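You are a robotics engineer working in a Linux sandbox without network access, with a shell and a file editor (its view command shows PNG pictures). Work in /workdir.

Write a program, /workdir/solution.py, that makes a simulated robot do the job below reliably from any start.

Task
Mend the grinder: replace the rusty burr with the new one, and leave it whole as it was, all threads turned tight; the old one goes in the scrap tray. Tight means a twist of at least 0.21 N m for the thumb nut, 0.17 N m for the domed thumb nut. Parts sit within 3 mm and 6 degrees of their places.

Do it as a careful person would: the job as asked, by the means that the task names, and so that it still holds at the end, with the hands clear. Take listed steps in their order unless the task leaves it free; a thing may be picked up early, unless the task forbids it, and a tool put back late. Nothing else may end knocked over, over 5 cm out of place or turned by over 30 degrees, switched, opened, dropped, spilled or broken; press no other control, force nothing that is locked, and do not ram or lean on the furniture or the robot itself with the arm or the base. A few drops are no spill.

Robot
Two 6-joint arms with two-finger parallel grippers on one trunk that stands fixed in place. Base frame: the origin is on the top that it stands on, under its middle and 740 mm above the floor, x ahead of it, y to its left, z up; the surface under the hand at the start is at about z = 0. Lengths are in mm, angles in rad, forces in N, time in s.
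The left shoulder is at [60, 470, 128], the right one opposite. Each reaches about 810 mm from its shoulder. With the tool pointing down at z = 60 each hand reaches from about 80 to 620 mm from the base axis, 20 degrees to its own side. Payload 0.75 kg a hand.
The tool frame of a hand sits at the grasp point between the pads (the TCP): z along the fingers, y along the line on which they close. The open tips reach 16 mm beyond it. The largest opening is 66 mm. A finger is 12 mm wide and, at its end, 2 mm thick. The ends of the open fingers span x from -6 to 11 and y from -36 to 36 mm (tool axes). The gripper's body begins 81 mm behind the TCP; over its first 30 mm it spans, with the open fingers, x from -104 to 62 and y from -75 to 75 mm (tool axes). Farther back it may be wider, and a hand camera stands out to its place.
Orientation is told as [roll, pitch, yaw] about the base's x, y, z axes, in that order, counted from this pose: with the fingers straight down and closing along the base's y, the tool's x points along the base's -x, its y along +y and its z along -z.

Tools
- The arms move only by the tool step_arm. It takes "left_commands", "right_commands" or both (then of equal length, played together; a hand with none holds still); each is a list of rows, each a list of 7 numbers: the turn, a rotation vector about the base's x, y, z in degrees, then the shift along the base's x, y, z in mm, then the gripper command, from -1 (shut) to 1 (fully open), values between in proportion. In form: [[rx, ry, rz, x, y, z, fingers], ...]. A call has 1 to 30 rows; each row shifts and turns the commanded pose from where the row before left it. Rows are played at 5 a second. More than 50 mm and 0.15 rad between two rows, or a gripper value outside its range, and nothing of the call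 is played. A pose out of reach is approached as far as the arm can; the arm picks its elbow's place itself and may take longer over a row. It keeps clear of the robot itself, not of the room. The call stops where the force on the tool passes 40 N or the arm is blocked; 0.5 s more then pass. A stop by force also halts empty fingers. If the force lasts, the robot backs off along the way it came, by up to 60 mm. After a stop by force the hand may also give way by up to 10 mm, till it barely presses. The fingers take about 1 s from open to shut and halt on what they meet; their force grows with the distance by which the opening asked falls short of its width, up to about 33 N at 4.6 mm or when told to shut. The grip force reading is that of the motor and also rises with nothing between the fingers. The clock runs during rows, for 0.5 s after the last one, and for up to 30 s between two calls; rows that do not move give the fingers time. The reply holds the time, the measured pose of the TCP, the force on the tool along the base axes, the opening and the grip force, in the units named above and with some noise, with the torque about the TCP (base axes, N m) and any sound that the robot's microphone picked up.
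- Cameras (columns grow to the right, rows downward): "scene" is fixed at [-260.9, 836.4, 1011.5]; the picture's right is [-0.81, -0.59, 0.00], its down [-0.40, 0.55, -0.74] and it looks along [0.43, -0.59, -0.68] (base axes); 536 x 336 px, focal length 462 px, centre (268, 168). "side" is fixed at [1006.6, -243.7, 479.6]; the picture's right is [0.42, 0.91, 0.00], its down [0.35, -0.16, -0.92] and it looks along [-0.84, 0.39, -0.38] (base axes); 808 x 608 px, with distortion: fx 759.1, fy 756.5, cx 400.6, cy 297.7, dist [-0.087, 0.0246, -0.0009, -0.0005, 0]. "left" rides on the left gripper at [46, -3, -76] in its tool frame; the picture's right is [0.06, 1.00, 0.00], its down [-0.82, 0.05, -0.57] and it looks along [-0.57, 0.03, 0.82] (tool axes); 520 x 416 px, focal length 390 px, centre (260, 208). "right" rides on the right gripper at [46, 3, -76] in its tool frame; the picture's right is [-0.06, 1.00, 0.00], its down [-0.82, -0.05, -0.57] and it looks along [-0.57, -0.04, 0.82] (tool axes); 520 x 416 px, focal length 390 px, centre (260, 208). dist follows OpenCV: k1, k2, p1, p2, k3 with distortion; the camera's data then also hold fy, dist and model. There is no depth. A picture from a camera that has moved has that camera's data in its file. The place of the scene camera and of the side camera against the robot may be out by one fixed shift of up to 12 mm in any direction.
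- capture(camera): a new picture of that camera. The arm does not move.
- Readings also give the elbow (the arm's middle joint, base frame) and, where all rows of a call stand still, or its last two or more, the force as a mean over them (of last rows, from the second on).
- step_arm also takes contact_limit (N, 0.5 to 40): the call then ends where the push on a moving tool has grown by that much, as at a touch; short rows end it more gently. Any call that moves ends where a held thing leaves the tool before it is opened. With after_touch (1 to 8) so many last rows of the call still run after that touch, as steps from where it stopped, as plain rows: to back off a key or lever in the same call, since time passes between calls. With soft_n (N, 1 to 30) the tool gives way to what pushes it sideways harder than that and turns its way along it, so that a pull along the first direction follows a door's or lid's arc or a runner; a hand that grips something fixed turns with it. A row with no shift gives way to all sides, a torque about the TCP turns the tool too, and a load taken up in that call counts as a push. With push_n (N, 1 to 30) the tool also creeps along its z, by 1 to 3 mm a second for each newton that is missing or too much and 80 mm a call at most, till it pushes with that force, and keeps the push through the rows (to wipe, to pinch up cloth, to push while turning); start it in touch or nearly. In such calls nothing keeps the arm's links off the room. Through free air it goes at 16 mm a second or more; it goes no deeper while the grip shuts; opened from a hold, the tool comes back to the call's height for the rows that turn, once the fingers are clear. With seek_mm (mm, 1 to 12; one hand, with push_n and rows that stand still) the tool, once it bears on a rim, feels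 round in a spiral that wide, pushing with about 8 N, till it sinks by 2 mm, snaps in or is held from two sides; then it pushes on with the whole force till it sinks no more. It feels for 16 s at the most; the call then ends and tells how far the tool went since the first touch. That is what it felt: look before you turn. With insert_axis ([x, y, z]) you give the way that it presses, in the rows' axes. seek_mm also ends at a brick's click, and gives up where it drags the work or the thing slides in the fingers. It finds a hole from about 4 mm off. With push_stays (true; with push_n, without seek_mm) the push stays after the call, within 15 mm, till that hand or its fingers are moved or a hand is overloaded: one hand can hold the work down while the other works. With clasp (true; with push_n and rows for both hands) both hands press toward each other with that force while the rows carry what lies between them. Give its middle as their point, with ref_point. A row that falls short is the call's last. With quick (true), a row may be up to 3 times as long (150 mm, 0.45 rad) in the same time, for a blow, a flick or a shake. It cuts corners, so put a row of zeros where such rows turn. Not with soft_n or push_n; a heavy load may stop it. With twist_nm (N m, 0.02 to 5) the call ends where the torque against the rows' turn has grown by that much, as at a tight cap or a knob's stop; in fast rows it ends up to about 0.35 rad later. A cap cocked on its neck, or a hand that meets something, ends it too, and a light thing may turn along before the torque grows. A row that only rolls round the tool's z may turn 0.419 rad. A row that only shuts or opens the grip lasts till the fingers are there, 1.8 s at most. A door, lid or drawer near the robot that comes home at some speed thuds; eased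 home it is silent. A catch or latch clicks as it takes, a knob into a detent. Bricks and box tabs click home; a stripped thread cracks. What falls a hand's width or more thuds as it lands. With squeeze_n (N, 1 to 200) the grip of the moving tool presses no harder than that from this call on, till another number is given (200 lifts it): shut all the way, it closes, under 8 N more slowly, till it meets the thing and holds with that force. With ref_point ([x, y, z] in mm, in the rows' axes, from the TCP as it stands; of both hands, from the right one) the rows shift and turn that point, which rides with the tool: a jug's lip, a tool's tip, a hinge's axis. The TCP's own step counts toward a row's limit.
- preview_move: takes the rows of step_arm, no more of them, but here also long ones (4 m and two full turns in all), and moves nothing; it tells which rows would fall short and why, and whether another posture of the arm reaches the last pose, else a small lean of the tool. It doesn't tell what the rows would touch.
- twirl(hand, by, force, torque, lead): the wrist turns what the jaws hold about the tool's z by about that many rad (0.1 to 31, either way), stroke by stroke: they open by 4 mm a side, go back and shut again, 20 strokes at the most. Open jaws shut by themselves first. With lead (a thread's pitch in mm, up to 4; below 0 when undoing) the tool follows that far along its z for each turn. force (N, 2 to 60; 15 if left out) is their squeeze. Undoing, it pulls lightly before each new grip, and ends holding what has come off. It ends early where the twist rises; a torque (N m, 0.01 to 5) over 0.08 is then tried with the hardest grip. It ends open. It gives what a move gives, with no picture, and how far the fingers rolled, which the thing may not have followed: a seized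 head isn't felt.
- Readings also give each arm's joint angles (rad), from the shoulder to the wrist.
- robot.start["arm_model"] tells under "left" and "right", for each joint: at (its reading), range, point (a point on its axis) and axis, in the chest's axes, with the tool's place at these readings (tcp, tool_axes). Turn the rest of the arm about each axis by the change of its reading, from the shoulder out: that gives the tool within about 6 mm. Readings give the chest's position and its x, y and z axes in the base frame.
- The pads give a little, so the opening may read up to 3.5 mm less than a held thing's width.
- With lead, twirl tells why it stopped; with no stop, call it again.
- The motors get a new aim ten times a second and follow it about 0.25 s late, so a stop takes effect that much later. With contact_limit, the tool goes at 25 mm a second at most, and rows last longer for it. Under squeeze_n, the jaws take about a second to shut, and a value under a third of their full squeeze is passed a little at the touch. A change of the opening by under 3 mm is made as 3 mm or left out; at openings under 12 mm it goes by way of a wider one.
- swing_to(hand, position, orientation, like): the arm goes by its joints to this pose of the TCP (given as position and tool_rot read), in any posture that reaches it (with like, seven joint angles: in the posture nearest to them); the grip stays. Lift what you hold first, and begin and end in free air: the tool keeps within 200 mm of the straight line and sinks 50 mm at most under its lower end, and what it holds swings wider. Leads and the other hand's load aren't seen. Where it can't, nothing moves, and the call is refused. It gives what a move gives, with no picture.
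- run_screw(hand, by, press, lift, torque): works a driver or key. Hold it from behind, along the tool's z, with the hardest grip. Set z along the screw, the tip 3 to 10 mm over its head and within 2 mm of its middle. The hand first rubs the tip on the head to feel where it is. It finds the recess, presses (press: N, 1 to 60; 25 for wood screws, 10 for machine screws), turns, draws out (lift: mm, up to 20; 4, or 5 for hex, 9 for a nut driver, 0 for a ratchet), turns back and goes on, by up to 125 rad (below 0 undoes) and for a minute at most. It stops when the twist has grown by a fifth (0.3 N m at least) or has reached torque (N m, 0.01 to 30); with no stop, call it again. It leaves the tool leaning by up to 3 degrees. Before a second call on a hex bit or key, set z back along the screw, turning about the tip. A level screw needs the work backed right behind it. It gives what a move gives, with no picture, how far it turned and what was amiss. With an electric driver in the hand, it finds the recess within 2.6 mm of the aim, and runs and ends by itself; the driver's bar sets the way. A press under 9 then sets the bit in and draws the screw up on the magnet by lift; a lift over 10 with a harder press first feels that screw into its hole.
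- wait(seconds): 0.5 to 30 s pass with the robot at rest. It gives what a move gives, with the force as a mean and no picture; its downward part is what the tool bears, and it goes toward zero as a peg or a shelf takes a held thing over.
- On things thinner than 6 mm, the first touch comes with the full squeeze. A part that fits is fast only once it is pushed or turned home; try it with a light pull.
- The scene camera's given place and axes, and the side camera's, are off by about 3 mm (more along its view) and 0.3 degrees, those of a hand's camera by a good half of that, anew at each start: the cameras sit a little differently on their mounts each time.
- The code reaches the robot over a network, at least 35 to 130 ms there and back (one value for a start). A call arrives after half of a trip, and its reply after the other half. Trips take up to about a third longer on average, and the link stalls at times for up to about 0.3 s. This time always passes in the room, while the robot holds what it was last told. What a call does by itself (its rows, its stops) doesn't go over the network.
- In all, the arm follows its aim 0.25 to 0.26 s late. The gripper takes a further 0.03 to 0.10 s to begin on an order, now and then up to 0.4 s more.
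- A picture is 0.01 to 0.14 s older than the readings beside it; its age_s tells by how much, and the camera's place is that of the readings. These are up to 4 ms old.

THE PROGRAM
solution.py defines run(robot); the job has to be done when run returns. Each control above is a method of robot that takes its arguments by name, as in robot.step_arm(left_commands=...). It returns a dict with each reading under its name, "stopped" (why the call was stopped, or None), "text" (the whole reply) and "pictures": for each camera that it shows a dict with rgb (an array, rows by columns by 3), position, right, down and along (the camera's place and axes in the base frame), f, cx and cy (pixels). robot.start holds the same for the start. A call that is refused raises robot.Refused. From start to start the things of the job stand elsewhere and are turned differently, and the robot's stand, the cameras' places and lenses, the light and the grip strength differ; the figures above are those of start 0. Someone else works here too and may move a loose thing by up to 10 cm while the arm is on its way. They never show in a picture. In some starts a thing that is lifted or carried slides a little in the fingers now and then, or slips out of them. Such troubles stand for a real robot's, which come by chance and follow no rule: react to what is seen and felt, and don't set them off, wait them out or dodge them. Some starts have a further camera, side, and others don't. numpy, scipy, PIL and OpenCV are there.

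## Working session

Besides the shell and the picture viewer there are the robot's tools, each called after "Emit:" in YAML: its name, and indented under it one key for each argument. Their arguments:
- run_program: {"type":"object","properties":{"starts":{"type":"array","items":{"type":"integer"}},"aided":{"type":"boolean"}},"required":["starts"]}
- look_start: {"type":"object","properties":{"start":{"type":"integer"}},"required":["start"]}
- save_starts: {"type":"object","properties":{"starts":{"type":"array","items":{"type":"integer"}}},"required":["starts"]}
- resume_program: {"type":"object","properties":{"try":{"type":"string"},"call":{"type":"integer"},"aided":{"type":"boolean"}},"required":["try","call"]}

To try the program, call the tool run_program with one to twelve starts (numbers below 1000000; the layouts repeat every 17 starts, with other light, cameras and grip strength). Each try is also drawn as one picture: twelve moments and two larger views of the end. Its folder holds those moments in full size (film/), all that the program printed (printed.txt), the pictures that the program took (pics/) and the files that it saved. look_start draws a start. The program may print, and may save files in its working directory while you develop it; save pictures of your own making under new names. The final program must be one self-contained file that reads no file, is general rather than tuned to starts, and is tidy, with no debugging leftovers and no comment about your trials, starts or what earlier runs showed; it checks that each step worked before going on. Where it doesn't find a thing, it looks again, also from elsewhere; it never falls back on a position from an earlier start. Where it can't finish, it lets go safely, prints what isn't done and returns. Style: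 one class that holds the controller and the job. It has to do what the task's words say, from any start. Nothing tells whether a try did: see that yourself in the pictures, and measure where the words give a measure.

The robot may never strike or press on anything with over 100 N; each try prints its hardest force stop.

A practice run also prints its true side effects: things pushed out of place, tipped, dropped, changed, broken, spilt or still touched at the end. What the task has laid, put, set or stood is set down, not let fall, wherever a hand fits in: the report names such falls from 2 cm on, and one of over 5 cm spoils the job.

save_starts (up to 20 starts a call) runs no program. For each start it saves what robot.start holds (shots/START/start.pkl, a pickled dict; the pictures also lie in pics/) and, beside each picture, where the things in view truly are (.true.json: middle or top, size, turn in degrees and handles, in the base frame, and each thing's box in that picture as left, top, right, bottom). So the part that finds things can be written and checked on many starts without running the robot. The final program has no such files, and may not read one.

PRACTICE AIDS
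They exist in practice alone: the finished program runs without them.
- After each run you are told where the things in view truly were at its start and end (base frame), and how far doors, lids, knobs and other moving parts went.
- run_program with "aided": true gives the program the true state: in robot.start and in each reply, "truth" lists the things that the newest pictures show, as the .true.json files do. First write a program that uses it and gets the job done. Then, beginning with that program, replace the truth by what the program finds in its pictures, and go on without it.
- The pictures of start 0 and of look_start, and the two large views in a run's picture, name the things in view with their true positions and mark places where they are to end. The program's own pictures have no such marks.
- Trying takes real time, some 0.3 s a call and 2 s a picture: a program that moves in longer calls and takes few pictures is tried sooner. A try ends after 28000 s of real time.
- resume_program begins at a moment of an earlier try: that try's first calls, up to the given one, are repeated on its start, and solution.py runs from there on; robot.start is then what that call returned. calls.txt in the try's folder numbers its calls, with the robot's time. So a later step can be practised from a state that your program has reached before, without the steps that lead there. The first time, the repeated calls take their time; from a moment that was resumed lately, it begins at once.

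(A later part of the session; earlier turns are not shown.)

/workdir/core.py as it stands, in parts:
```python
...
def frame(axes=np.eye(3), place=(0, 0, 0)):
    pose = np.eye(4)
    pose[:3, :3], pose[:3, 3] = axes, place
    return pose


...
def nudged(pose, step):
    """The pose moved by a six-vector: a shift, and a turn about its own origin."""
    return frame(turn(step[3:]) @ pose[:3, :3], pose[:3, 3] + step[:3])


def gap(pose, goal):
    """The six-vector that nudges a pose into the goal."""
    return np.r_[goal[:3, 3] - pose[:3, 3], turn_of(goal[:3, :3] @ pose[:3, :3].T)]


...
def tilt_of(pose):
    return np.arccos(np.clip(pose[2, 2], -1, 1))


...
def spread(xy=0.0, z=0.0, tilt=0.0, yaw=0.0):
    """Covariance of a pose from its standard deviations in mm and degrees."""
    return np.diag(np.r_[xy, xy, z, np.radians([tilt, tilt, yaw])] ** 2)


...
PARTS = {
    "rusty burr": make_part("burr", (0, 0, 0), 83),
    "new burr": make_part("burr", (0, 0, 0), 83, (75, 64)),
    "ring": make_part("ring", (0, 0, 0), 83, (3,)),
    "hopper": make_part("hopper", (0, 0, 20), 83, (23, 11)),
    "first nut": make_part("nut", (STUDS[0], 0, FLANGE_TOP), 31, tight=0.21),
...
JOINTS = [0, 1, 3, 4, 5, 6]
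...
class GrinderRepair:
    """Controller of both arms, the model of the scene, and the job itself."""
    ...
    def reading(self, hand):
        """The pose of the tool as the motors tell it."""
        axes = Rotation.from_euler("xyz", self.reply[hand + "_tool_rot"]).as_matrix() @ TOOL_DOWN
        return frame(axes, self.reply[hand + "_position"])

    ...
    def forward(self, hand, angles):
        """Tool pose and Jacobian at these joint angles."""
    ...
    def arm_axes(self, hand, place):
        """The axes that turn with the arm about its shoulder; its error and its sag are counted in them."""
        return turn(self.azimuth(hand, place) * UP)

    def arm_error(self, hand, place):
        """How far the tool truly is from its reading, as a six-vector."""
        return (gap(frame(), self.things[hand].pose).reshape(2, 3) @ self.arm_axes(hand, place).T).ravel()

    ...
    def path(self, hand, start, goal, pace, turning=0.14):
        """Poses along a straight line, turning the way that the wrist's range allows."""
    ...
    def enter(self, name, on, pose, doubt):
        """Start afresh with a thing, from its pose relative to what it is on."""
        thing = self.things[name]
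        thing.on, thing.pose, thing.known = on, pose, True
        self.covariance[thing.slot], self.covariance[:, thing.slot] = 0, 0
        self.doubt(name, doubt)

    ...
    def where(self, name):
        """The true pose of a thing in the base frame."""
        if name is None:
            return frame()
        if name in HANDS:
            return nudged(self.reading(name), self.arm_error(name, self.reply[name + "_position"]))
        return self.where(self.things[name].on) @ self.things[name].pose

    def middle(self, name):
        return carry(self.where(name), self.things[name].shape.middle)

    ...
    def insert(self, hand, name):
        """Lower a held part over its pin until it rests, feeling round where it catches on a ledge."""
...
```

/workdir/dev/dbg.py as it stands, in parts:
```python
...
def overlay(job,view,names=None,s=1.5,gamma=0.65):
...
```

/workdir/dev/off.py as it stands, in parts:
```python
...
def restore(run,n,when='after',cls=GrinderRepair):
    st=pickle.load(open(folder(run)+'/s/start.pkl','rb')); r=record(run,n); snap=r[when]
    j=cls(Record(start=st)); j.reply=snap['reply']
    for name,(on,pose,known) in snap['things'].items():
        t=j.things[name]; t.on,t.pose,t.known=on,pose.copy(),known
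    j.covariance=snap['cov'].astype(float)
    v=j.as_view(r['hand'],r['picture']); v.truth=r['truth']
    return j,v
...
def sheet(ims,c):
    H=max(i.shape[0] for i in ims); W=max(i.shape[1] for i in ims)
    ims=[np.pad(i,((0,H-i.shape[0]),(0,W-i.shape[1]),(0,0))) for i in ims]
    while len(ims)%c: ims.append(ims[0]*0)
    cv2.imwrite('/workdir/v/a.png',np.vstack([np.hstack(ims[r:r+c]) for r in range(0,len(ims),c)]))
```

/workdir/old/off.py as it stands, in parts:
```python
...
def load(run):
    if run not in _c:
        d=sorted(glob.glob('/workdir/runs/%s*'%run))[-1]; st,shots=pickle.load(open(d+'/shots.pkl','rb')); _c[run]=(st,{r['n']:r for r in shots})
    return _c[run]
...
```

View /workdir/v/a.png

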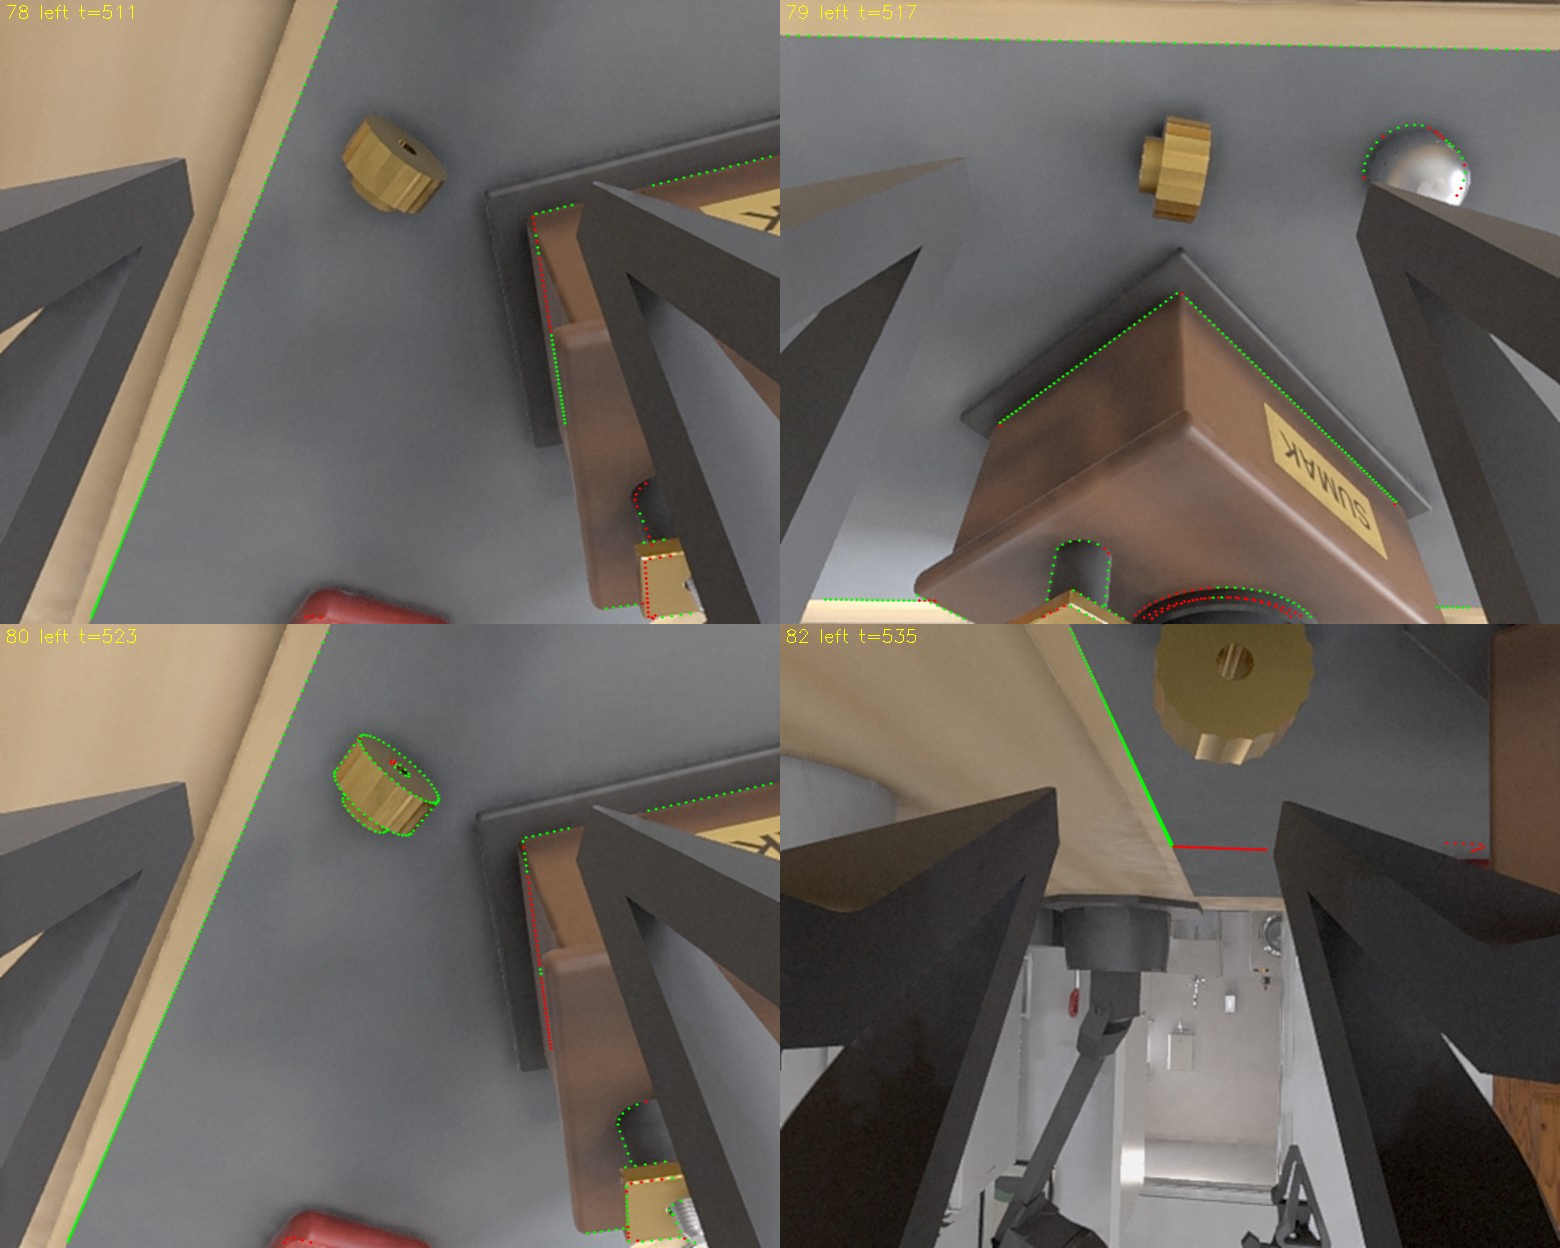

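```bash
cd /workdir && cat dev/off.py && sed -n 1,140p dev/dbg.py
```

```text
import sys,glob; sys.path.insert(0,'/workdir/dev')
from dbg import *
def folder(run): return sorted(glob.glob('/workdir/runs/%s'%run) or glob.glob('/workdir/runs/%s*'%run))[-1]
def record(run,n): return pickle.load(open(folder(run)+'/s/%03d.pkl'%n,'rb'))
def restore(run,n,when='after',cls=GrinderRepair):
    st=pickle.load(open(folder(run)+'/s/start.pkl','rb')); r=record(run,n); snap=r[when]
    j=cls(Record(start=st)); j.reply=snap['reply']
    for name,(on,pose,known) in snap['things'].items():
        t=j.things[name]; t.on,t.pose,t.known=on,pose.copy(),known
    j.covariance=snap['cov'].astype(float)
    v=j.as_view(r['hand'],r['picture']); v.truth=r['truth']
    return j,v
def ray(j,v,uv,name):
    cam=inverse(j.where(name))@j.where(v.hand+' camera')
    return cam[:3,3],cam[:3,:3]@np.r_[(np.array(uv,float)-v.centre)/v.f,1]
def on_plane(j,v,uv,name,z):
    e,d=ray(j,v,uv,name); return e+d*(z-e[2])/d[2]
def zoom(j,v,names,centre,half,s):
    c=project(v,j.where(v.hand+' camera'),centre); x0,y0=np.clip(np.round(c-half).astype(int),0,v.size-2*np.array(half)*np.ones(2,int))
    hx,hy=np.array(half)*np.ones(2,int)
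    im=cv2.resize((255*(v.rgb[y0:y0+2*hy,x0:x0+2*hx,::-1]/255.)**.65).astype(np.uint8),None,fx=s,fy=s,interpolation=cv2.INTER_CUBIC)
    if names:
        seen=j.edges_in(v,names,spacing=3.5)
        for p in seen.pixels: cv2.circle(im,tuple(int(round(a*16)) for a in (p-(x0,y0)+.5)*s-.5),14,(0,255,0),-1,cv2.LINE_AA,4)
    cv2.putText(im,'%d,%d'%(x0,y0),(4,16),0,.5,(0,255,255),1)
    return im
def sheet(ims,c):
    H=max(i.shape[0] for i in ims); W=max(i.shape[1] for i in ims)
    ims=[np.pad(i,((0,H-i.shape[0]),(0,W-i.shape[1]),(0,0))) for i in ims]
    while len(ims)%c: ims.append(ims[0]*0)
    cv2.imwrite('/workdir/v/a.png',np.vstack([np.hstack(ims[r:r+c]) for r in range(0,len(ims),c)]))
import sys,pickle,os,time,glob,traceback,shutil
for k in ('OMP_NUM_THREADS','OPENBLAS_NUM_THREADS','MKL_NUM_THREADS'): os.environ[k]='1'
sys.path.insert(0,'/workdir')
from core import *
import core
cv2.setNumThreads(1)
np.set_printoptions(precision=2,suppress=True,linewidth=200)
TRUE={'body':'spice grinder body','new burr':'new burr','rusty burr':'rusty burr','ring':'grinding ring','hopper':'grinder hopper','crank':'grinder crank','first nut':'thumb nut','second nut':'thumb nut','domed nut':'domed thumb nut','tray':'scrap tray','board':'grey work board'}
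def overlay(job,view,names=None,s=1.5,gamma=0.65):
    im=cv2.resize((255*(view.rgb[:,:,::-1]/255.)**gamma).astype(np.uint8),None,fx=s,fy=s,interpolation=cv2.INTER_CUBIC)
    names=names or job.known()
    if not names: return im
    seen=job.edges_in(view,names)
    if len(seen.points):
        off,st=crossings(view,seen,4); hit=(st*np.exp(-off**2/2)).sum(1)>0.25
        for p,k in zip(seen.pixels,hit): cv2.circle(im,tuple(int(round(a*16)) for a in (p+.5)*s-.5),13,(0,255,0) if k else (0,0,255),-1,cv2.LINE_AA,4)
    return im
def snapshot(job):
    return dict(reply={k:v for k,v in job.reply.items() if k not in('pictures','text','arm_model')},things={n:(t.on,t.pose.copy(),t.known) for n,t in job.things.items()},cov=job.covariance.astype(np.float32))
def f1(v): return '['+' '.join('%.1f'%a for a in v)+']'
class Spy:
    def __init__(s,robot): s.r=robot; s.calls=0; s.truth=None; s.start=robot.start; s.Refused=robot.Refused; s.wait=0
    def call(s,name,**k):
        t=time.time(); s.calls+=1
        try: r=getattr(s.r,name)(**k)
        finally: s.wait+=time.time()-t
        if r.get('truth'): s.truth=r['truth']
        return r
    def step_arm(s,**k): s.last=k; return s.call('step_arm',**k)
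    def swing_to(s,**k): return s.call('swing_to',**k)
    def capture(s,**k): return s.call('capture',**k)
class Halt(BaseException): pass
def brief(a):
    if isinstance(a,np.ndarray): return f1(a[:3,3]) if a.shape==(4,4) else f1(a) if a.ndim==1 else '..'
    if isinstance(a,float): return '%.2f'%a
    if isinstance(a,(str,int,bool,type(None))): return str(a)
    if isinstance(a,tuple): return '('+','.join(map(brief,a))+')'
    return '_'
def traced(name):
    def f(s,*a,**k):
        s.log('> %s(%s)'%(name,', '.join(map(brief,a)))); s.depth+=1
        try: r=getattr(GrinderRepair,name)(s,*a,**k)
        except Setback as e:
            s.flush()
            if not hasattr(e,'told'): e.told=1; s.log('!! SETBACK %s'%e)
            raise
        finally: s.depth-=1
        if r is not None and not isinstance(r,Record): s.log('< %s = %s'%(name,brief(r)))
        return r
    return f
class Dev(GrinderRepair):
    limit=4500; until=None; most_setbacks=12
    def __init__(s,robot):
        s.n=0; s.depth=0; s.view=None; s.out=open('log.txt','w',buffering=1); s.t0=time.time(); s.done=0; s.setbacks=0
        for d in 'os': os.makedirs(d,exist_ok=True)
        shutil.copy('/workdir/core.py','core_used.py')
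        robot=Spy(robot)
        if robot.start['clock']>1:
            key='%.1f_%.1f'%(robot.start['clock'],robot.start['left_position'][0]+robot.start['right_position'][1])
            p=sorted(glob.glob('/workdir/runs/*/ckpt_*_%s.pkl'%key))[0]; c=pickle.load(open(p,'rb'))
            super().__init__(Record(start=c['start'])); s.robot=robot; s.reply=robot.start; robot.start=c['start']; robot.calls=c['calls']
            for n,(on,pose,known) in c['things'].items(): t=s.things[n]; t.on,t.pose,t.known=on,pose,known
            s.covariance=c['cov'].astype(float)
            for h in HANDS: s.arms[h].__dict__.update(c['arms'][h].__dict__)
            s.__dict__.update(c['more']); s.resumed=True; print('resumed',p)
        else: super().__init__(robot); s.resumed=False
        pickle.dump(dict(robot.start),open('s/start.pkl','wb'))
    def log(s,t): s.out.write('%6.1f %s%s\n'%(s.reply['clock'],' '*s.depth,t))
    def find_fingers(s,hand):
        if not s.resumed: super().find_fingers(hand)
    def fix_aim(s,hand):
        if s.resumed and not s.n_played: return
        r=s.reply; a=s.where(hand); extra=[l[:150] for l in r['text'].split('\n') if l and not l.startswith(('left_','right_','chest','clock','stops so far'))] if s.robot.calls>2 else ''
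        super().fix_aim(hand); s.log('fix_aim %s T%.2f %s %s'%(f1(gap(a,s.where(hand))[:3]),r[hand+'_wrist_torque'][2],'REFUSED' if r is s.reply else s.reply['stopped'] or '',extra))
    n_played=0
    def as_view(s,hand,picture):
        s.flush()
        v=super().as_view(hand,picture); s.n+=1; v.n=s.n; v.rec=dict(n=s.n,hand=hand,picture=picture,before=snapshot(s),truth=s.robot.truth); s.view=v; v.depth=s.depth; return v
    def errors(s,v):
        out=[]
        for n,tn in TRUE.items():
            T=[t for t in v.rec['truth'] or () if t['name']==tn]
            if T and s.things[n].known and len(v.hits.get(n,()))>8 and (n=='body' or s.things[n].on!='body' or n==getattr(s,'focus',0) ) and n!='board':
                m=s.middle(n); t=min(T,key=lambda t:np.linalg.norm(t['centre']-m)); e=m-t['centre']
                if n=='body': e=s.where(n)[:3,3]-np.r_[t['centre'][:2],90]
                if n in('body',getattr(s,'focus',0)) or np.linalg.norm(e)>3:
                    per=s.things[n].shape.period
                    out.append('%s%s'%(n,f1(e))+(' y%.1f'%np.degrees(wrap(yaw_of(s.where(n))-np.radians(t['yaw']),per)) if per else '')+(' t%.0f/%.0f'%(np.degrees(tilt_of(s.where(n))),t.get('tilt',0)) if n!='body' else ''))
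        return '  ERR '+'; '.join(out) if out else ''
    def flush(s):
        v,s.view=s.view,None
        if v is None: return
        v.rec['after']=snapshot(s); pickle.dump(v.rec,open('s/%03d.pkl'%v.n,'wb'))
        im=overlay(s,v); cv2.putText(im,'%d %s t=%.0f'%(v.n,v.hand,s.reply['clock']),(5,18),0,0.6,(0,255,255),1); cv2.imwrite('o/%03d.jpg'%v.n,im,[1,90])
        e=gap(frame(),s.things[v.hand].pose)
        s.log('#%d %s arm%s%s '%(v.n,v.hand[0],f1(e[:3]),f1(np.degrees(e[3:])))+' '.join('%s:%d/%.2f'%(k.replace(' ','_'),len(a),support([v],[k])[0]) for k,a in v.hits.items() if len(a))+s.errors(v))
    def play(s,hand,poses=(),opening=None,rest=0,**k):
        s.flush()
        s.n_played+=1
        if s.reply['clock']>s.limit: raise Halt('time')
        try: return super().play(hand,poses,opening,rest,**k)
        finally:
            r=s.reply; w=s.where(hand)
            extra=[l[:150] for l in r['text'].split('\n') if l and not l.startswith(('left','right','chest','clock','stops so far'))]
            s.log('. %s%d %s y%.0f l%.0f F%s T%.2f w%.1f%s %s'%(hand[0],len(poses)+rest,f1(w[:3,3]),np.degrees(yaw_of(w)),180-np.degrees(tilt_of(w)),f1(r[hand+'_force']),r[hand+'_wrist_torque'][2],r[hand+'_grip_width'],' '+str({a:round(float(b),2) for a,b in k.items()}) if k else '',extra or ''))
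    def glide(s,hand,*goals,**k):
        r=super().glide(hand,*goals,**k); m=gap(goals[-1],s.where(hand))
        s.out.seek(s.out.tell()-1); s.out.write(' miss%s%s\n'%(f1(m[:3]),f1(np.degrees(m[3:])))); return r
    def match(s,view,name,poses,reach):
        t=time.process_time(); r=super().match(view,name,poses,reach)
        s.log('match %s n=%d reach %d %.1fs: '%(name,len(poses),reach,time.process_time()-t)+' '.join('%.2f%s'%(g.score,f1(carry(g.pose,s.things[name].shape.middle))) for g in r[:3])); return r
    def plan(s,name,target,rough=False):
        t=time.process_time(); r=super().plan(name,target,rough); s.log('target tilt %.0f/%.0f rough %d'%(np.degrees(target.tilt),np.degrees(tilt_of(target.places[0])),rough))
        if r: w=s.where(name)@r[1]; s.log('plan %s %.1fs: %s yaw %.0f lean %.0f'%(name,time.process_time()-t,r[0],np.degrees(yaw_of(w)),180-np.degrees(tilt_of(w))))
        else: s.log('plan %s %.1fs: none'%(name,time.process_time()-t))
        return r
    def steps(s): return super().steps()[s.done:s.until]
    def recover(s):
        s.setbacks+=1
        if s.setbacks>s.most_setbacks: raise Halt('setbacks')
        return traced('recover')(s)
    def attempt(s,text,step,*a):
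        s.flush(); s.focus=a[0] if a else None
        if s.robot.calls:
            if not text.startswith('withdraw'): s.play('left',rest=1) if not s.arms['left'].idle else s.play('right',rest=1) if not s.arms['right'].idle else None
            key='%.1f_%.1f'%(s.reply['clock'],s.reply['left_position'][0]+s.reply['right_position'][1])
            more={k:v for k,v in s.__dict__.items() if k in('keep_off','tightened','handled','done','n') or k in getattr(s,'KEEP',())}
            pickle.dump(dict(snapshot(s),start=dict(s.robot.start),arms=s.arms,more=more,calls=s.robot.calls),open('ckpt_%02d_%s.pkl'%(s.done,key),'wb'))
        s.log('==== step %d call %d wall %.0f cpu %.0f: %s'%(s.done,s.robot.calls,time.time()-s.t0,time.process_time(),text))
        r=super().attempt(text,step,*a); s.done+=1
        return r
    def go(s):
        try: s.run()
        except Halt as e: print('HALT',e)
        except Exception: t=traceback.format_exc(); s.log(t); print('CRASH step',s.done,t[-500:])
        finally:
            s.flush(); t='END steps %d clock %.0f calls %d pics %d wall %.0f cpu %.0f'%(s.done,s.reply['clock'],s.robot.calls,s.n,time.time()-s.t0,time.process_time()); s.log(t); print(t)
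for n in 'search examine hover view_of find_grinder find_board follow forget go_home travel approach take lift sink let_go set_down bring insert line_up catch_thread comes_free stroke_range unscrew screw_on tighten back_off put_away lower_away settle bed_down'.split():
    if hasattr(GrinderRepair,n): setattr(Dev,n,traced(n))
```

```bash
cd /workdir && cat > /tmp/t1.py <<'E'
import sys; sys.path.insert(0,'/workdir/dev')
from off import *
ims=[]
for n in (79,82):
  for when in ('before',):
    j,v=restore('019_start23',n,when)
    if n==79:
        j2,_=restore('019_start23',80,'after'); j.enter('second nut',None,j2.where('second nut'),spread(1,1,1,1))
    ims.append(overlay(j,v))
    s=j.things['left'].slot; print(np.sqrt(j.covariance[s,s].diagonal())*np.r_[1,1,1,57,57,57]); s=j.things['second nut'].slot; print(np.sqrt(j.covariance[s,s].diagonal())*np.r_[1,1,1,57,57,57])
    print([ (t['name'],t['centre'],t.get('tilt')) for t in v.truth if 'nut' in t['name'] or 'body' in t['name']], j.middle('second nut'), j.where('body')[:3,3])
sheet(ims,2)
E
python /tmp/t1.py; grep -E "#(7[5-9]|8[0-3]) " runs/019_start23/log.txt | cut -c1-220
```

```text
[2.1  1.65 1.16 0.33 0.35 0.47]
[1.   1.   1.   0.99 0.99 0.99]
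[('spice grinder body', [346.0, 145.0, 92.0], 0), ('thumb nut', [395.0, 187.0, 122.0], 0), ('thumb nut', [208.0, 129.0, 25.0], 90), ('domed thumb nut', [214.0, 203.0, 23.0], 0)] [208.2  134.39  26.79] [349.47 151.28  90.  ]
[1.6  1.52 1.23 0.29 0.29 0.52]
[1.01 1.15 1.22 1.01 4.41 0.77]
[('spice grinder body', [346.0, 145.0, 92.0], 0), ('thumb nut', [395.0, 187.0, 122.0], 0), ('thumb nut', [208.0, 129.0, 25.0], 90), ('domed thumb nut', [214.0, 203.0, 23.0], 0)] [208.2  134.42  27.  ] [348.94 151.79  90.  ]
 491.1     #75 r arm[3.2 0.8 1.4][-1.1 -0.5 -0.5] board:78/0.95 tray:72/0.87 body:26/0.87 second_nut:57/0.20  ERR body[-2.6 3.2 -0.0] y-0.0
 502.5    #76 l arm[1.7 -6.1 -0.6][3.3 -3.1 -2.2] board:181/0.98 tray:73/0.70 body:149/0.84 ring:19/0.74 hopper:254/0.72 first_nut:8/0.53  ERR body[-1.9 3.0 -0.0] y0.4
 506.6     #77 l arm[2.2 -3.5 0.9][3.0 -3.0 -2.4] board:242/0.98 tray:70/0.63 body:117/0.84 hopper:43/0.42 domed_nut:14/0.72  ERR body[-0.8 3.3 -0.0] y0.3; domed nut[-2.7 5.1 -0.9] t0/0
 510.9     #78 l arm[1.1 -3.2 2.5][2.4 -3.0 -3.7] board:131/0.96 tray:3/0.00 body:82/0.68 hopper:24/0.26 second_nut:97/0.93  ERR body[3.5 6.3 -0.0] y0.6
 516.9     #79 l arm[1.3 -3.9 2.9][2.4 -2.8 -3.7] board:103/0.92 body:178/0.76 ring:21/0.08 hopper:16/0.60 domed_nut:27/0.59 second_nut:96/0.36  ERR body[2.6 7.1 -0.0] y0.5; domed nut[-2.1 5.1 -0.8] t0/0
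 522.9     #80 l arm[0.8 -2.6 3.0][2.0 -3.0 -3.7] board:132/0.96 tray:5/0.08 body:91/0.59 hopper:32/0.63 second_nut:100/0.92  ERR body[2.9 6.9 -0.0] y0.8; second nut[0.2 5.4 1.8] t91/90
 527.7     #81 l arm[0.9 -2.5 3.2][1.9 -2.9 -3.7] board:134/0.95 tray:5/0.20 body:88/0.52 hopper:30/0.45 second_nut:99/0.93  ERR body[2.9 6.8 -0.0] y0.7; second nut[0.2 5.4 2.0] t91/90
 534.8    #82 l arm[-0.3 -5.0 4.2][2.0 -2.3 -1.1] board:215/0.80 tray:9/0.00 second_nut:86/0.29
 547.9    #83 l arm[3.1 -3.1 6.0][1.9 -2.3 -3.6] board:141/0.97 tray:36/0.56 body:32/0.67  ERR body[2.9 6.2 -0.0] y0.7
```

View /workdir/v/a.png

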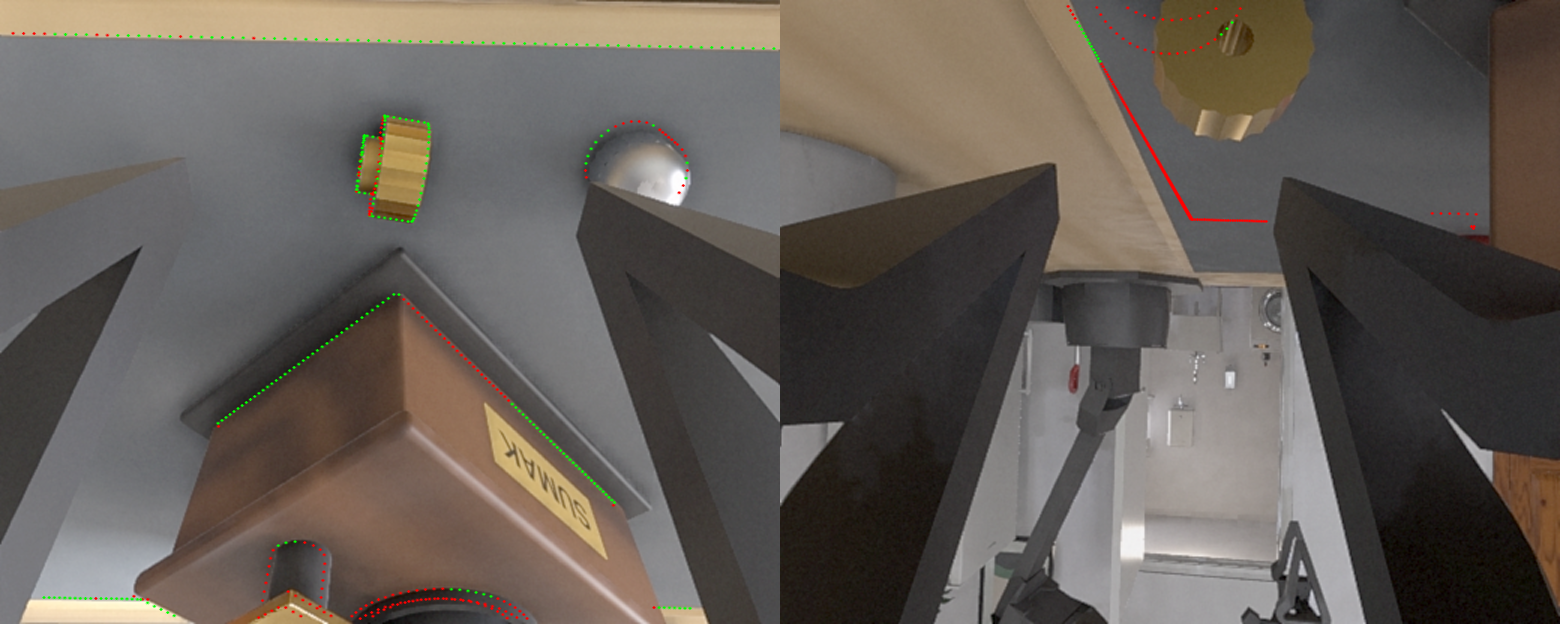

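```bash
cd /workdir && cat > /tmp/t2.py <<'E'
import sys; sys.path.insert(0,'/workdir/dev')
from off import *
rows=[]
for d in sorted(glob.glob('/workdir/runs/01[789]_start*')):
    if not os.path.exists(d+'/s/start.pkl'): continue
    st=pickle.load(open(d+'/s/start.pkl','rb')); j=GrinderRepair(Record(start=st))
    for f in sorted(glob.glob(d+'/s/[0-9]*.pkl')):
        r=pickle.load(open(f,'rb')); h=r['hand']; a=r['after']; j.reply=a['reply']
        j.things[h].pose=a['things'][h][1]
        q=np.array(j.reply[h+'_joint angles'])[JOINTS]; J=j.forward(h,q)[1]
        e=j.arm_error(h,j.reply[h+'_position']); s=j.things[h].slot
        rows.append(dict(run=os.path.basename(d),n=r['n'],h=h,q=q,J=J,e=e,ea=gap(frame(),j.things[h].pose),A=j.arm_axes(h,j.reply[h+'_position']),lean=180-np.degrees(tilt_of(j.reading(h))),cov=a['cov'][s,s],held=any(v[0]==h and k in PARTS for k,v in a['things'].items())))
pickle.dump(rows,open('/tmp/rows.pkl','wb')); print(len(rows))
E
time python /tmp/t2.py && cat > /tmp/t3.py <<'E'
import pickle,numpy as np,collections
np.set_printoptions(precision=1,suppress=True,linewidth=200)
R=pickle.load(open('/tmp/rows.pkl','rb')); G=collections.defaultdict(list)
for r in R: G[r['run'],r['h']].append(r)
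U=np.r_[1,1,1,57.3,57.3,57.3]
for k,g in G.items():
    L=[r for r in g if r['lean']>25]; N=[r for r in g[8:] if r['lean']<12]
    if len(L)<5 or len(N)<20: continue
    ea=np.median([r['ea'] for r in N],0); W=np.r_[1,1,1,150,150,150]
    dq=np.linalg.lstsq(np.vstack([r['J']*W[:,None] for r in N]),np.concatenate([r['e']*W for r in N]),rcond=None)[0]
    f=lambda S,m:np.sqrt(np.mean([((m(r)-r['e'])*U)**2 for r in S],0))
    c=lambda r:(ea.reshape(2,3)@r['A'].T).ravel(); jm=lambda r:r['J']@dq
    print(k,len(L),'dq',dq*57.3,'\n   upright const',f(N,c),'joint',f(N,jm),'  leaning const',f(L,c),'joint',f(L,jm))
E
python /tmp/t3.py
```

```text
9045
('017_start1', 'right') 11 dq [-0.3  0.2  0.  -1.   0.3  0.1] 
   upright const [1.2 1.3 0.8 0.7 0.3 0.7] joint [1.  1.4 0.9 0.7 0.3 0.6]   leaning const [2.8 1.6 1.2 0.3 0.4 0.2] joint [1.5 1.2 0.5 0.7 0.2 0.6]
('017_start6', 'left') 12 dq [ 1.7 -1.3  1.6 -3.  -2.8 -1. ] 
   upright const [2.6 3.  0.9 0.3 0.3 0.7] joint [3.1 2.6 1.5 0.4 0.4 0.5]   leaning const [4.3 2.1 5.9 0.1 0.6 0.5] joint [0.8 1.9 1.6 0.3 0.5 0.3]
('018_start1', 'right') 11 dq [-0.2  0.5 -0.5 -0.9  0.2  0.1] 
   upright const [0.7 0.5 1.  0.5 0.2 0.4] joint [0.6 0.4 1.  0.5 0.1 0.3]   leaning const [2.4 1.8 0.6 1.2 0.3 0.2] joint [1.9 2.3 0.8 1.  0.2 0.3]
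('018_start10', 'left') 12 dq [-0.7 -0.3  0.   1.5 -0.3 -0.1] 
   upright const [0.7 0.7 0.6 0.2 0.1 0.2] joint [0.8 0.9 0.5 0.2 0.1 0.2]   leaning const [0.7 0.7 0.3 0.1 0.1 0.3] joint [1.1 1.9 0.5 0.2 0.1 0.3]
('018_start15', 'left') 43 dq [ 0.3 -0.1  0.3 -0.4 -1.  -3.3] 
   upright const [0.8 1.1 0.8 0.2 0.1 0.3] joint [0.9 0.8 0.8 0.2 0.1 0.3]   leaning const [3.1 4.3 1.  0.7 1.7 1. ] joint [2.3 3.7 0.9 0.4 0.4 0.5]
('018_start4', 'right') 8 dq [-0.5 -1.1  1.6  1.9 -0.2 -5.3] 
   upright const [1.7 0.9 1.2 0.5 0.4 0.8] joint [1.4 1.1 1.5 0.6 0.4 0.4]   leaning const [1.7 0.8 0.7 1.8 2.2 2. ] joint [3.1 2.2 2.1 0.1 0.8 0.7]
('018_start5', 'left') 6 dq [-1.5  0.2 -0.7  3.5  0.7 -0.8] 
   upright const [1.3 1.4 0.7 0.3 0.3 0.7] joint [1.4 1.6 0.7 0.3 0.3 0.4]   leaning const [0.8 5.  3.6 0.2 0.7 0.7] joint [0.8 9.8 0.2 1.3 0.4 1.8]
('018_start6', 'left') 11 dq [ 1.5 -0.5  0.3 -3.3 -2.3 -1.1] 
   upright const [3.3 2.9 1.3 0.6 0.4 0.8] joint [3.2 2.4 1.5 0.7 0.4 0.4]   leaning const [3.4 1.2 5.  0.1 0.6 0.7] joint [2.4 1.4 0.2 0.5 0.3 0.4]
('019_start1', 'right') 10 dq [-0.1  0.3 -0.1 -1.3  0.5  0.5] 
   upright const [1.3 1.8 0.4 0.3 0.2 0.3] joint [1.  2.  0.5 0.4 0.2 0.4]   leaning const [1.  1.1 1.  0.2 0.3 0.1] joint [1.  1.5 0.7 0.5 0.2 0.5]
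('019_start15', 'left') 22 dq [ 0.3 -0.1  0.3 -0.4 -0.9 -3.2] 
   upright const [0.6 1.4 0.9 0.4 0.2 0.3] joint [0.7 1.2 0.9 0.4 0.2 0.3]   leaning const [2.9 1.6 1.4 0.8 1.8 0.8] joint [2.  1.6 0.1 0.1 0.5 0.4]
('019_start23', 'left') 5 dq [ 2.  -1.5  1.5 -2.9 -2.5 -0.6] 
   upright const [2.1 2.2 2.5 0.4 0.8 0.6] joint [2.4 1.3 3.1 0.5 0.8 0.4]   leaning const [1.3 0.4 3.7 0.1 1.1 2.2] joint [ 9.2  8.  10.9  3.7  0.6  1.9]
('019_start26', 'left') 11 dq [ 1.3  0.5 -1.  -3.   1.4  3.2] 
   upright const [2.8 2.6 1.  0.4 0.3 0.7] joint [2.2 2.6 1.5 0.5 0.3 0.3]   leaning const [2.1 3.9 4.1 1.2 0.9 1. ] joint [ 4.  10.7  1.7  2.   0.9  2. ]
('019_start28', 'left') 6 dq [-1.5  0.5 -0.9  2.4  0.5 -1.8] 
   upright const [0.9 1.  0.7 0.2 0.3 0.5] joint [0.8 1.5 0.9 0.2 0.3 0.2]   leaning const [1.1 2.  1.3 0.5 0.5 1.6] joint [6.6 6.9 3.6 1.8 1.9 0.6]
('019_start30', 'left') 27 dq [-0.6 -0.4  0.1  0.9 -0.2 -0.6] 
   upright const [1.1 1.4 1.  0.3 0.3 0.3] joint [1.1 1.5 1.1 0.3 0.3 0.3]   leaning const [0.9 1.1 2.7 0.3 0.3 0.2] joint [2.  1.7 2.  0.6 0.5 0.5]
('019_start30', 'right') 17 dq [-1.2  0.3 -0.7  1.5  1.3 -0.3] 
   upright const [1.4 2.2 1.2 0.3 0.4 0.3] joint [1.6 1.4 1.6 0.3 0.5 0.4]   leaning const [1.2 1.9 2.4 0.6 0.6 0.5] joint [3.4 3.2 0.9 0.8 0.9 0.4]
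real	0m17.642s
user	0m5.620s
sys	0m2.514s
```

```bash
cd /workdir && cat > /tmp/t4.py <<'E'
import sys; sys.path.insert(0,'/workdir/dev')
from off import *
R=pickle.load(open('/tmp/rows.pkl','rb')); ims=[]
for run in ('019_start23','019_start26','019_start28','018_start5'):
    g=[r for r in R if r['run']==run and r['h']=='left']
    L=[r for r in g if r['lean']>25]; print(run,[(r['n'],int(r['lean']),np.round(r['q'][3],1)) for r in L])
    t=max(L,key=lambda r:r['lean']-0.2*r['n']); N=[r for r in g if r['n']<t['n'] and r['lean']<15][-12:]; W=np.r_[1,1,1,150,150,150]
    dq=np.linalg.lstsq(np.vstack([r['J']*W[:,None] for r in N]),np.concatenate([r['e']*W for r in N]),rcond=None)[0]
    j,v=restore(run,t['n'],'before'); ims.append(overlay(j,v,s=1))
    p=N[-1]; ea=p['ea']+((t['J']@dq).reshape(2,3)@t['A']).ravel()-((p['J']@dq).reshape(2,3)@p['A']).ravel()
    j.things['left'].pose=nudged(frame(),ea); ims.append(overlay(j,v,s=1)); print(t['n'],dq*57.3,(ea-p['ea'])*np.r_[1,1,1,57,57,57])
sheet(ims,4)
E
python /tmp/t4.py
```

```text
019_start23 [(82, 54, np.float64(1.6)), (91, 49, np.float64(1.4)), (98, 50, np.float64(1.4)), (105, 49, np.float64(1.4)), (112, 49, np.float64(1.4))]
82 [ 2.67 -1.7   2.04 -3.61 -3.33  0.1 ] [-15.85  -9.5  -11.3    0.81   5.14   0.38]
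019_start26 [(59, 50, np.float64(-0.8)), (60, 52, np.float64(-1.0)), (225, 39, np.float64(-0.9)), (226, 37, np.float64(-0.9)), (227, 36, np.float64(-0.9)), (228, 36, np.float64(-0.9)), (229, 35, np.float64(-0.8)), (230, 35, np.float64(0.0)), (339, 32, np.float64(0.6)), (340, 32, np.float64(0.7)), (341, 32, np.float64(0.8))]
60 [ 1.54  1.11 -2.05 -3.23  1.87  3.54] [ 8.88 -5.12  6.26 -2.11 -2.41 -2.17]
019_start28 [(182, 53, np.float64(1.8)), (183, 53, np.float64(2.0)), (184, 53, np.float64(2.2)), (185, 52, np.float64(2.2)), (186, 53, np.float64(2.1)), (187, 41, np.float64(0.2))]
182 [-1.69  0.35 -0.75  2.71  0.52 -2.02] [ 5.54 10.56  4.64  2.06 -1.87  1.57]
018_start5 [(137, 33, np.float64(-0.7)), (138, 32, np.float64(-0.7)), (139, 32, np.float64(-0.7)), (140, 31, np.float64(-0.8)), (141, 31, np.float64(-0.8)), (142, 31, np.float64(-0.7))]
137 [-1.22  0.06 -0.56  3.43  0.45 -0.19] [-5.29 -0.9  -4.23  1.25  1.05  2.65]
```

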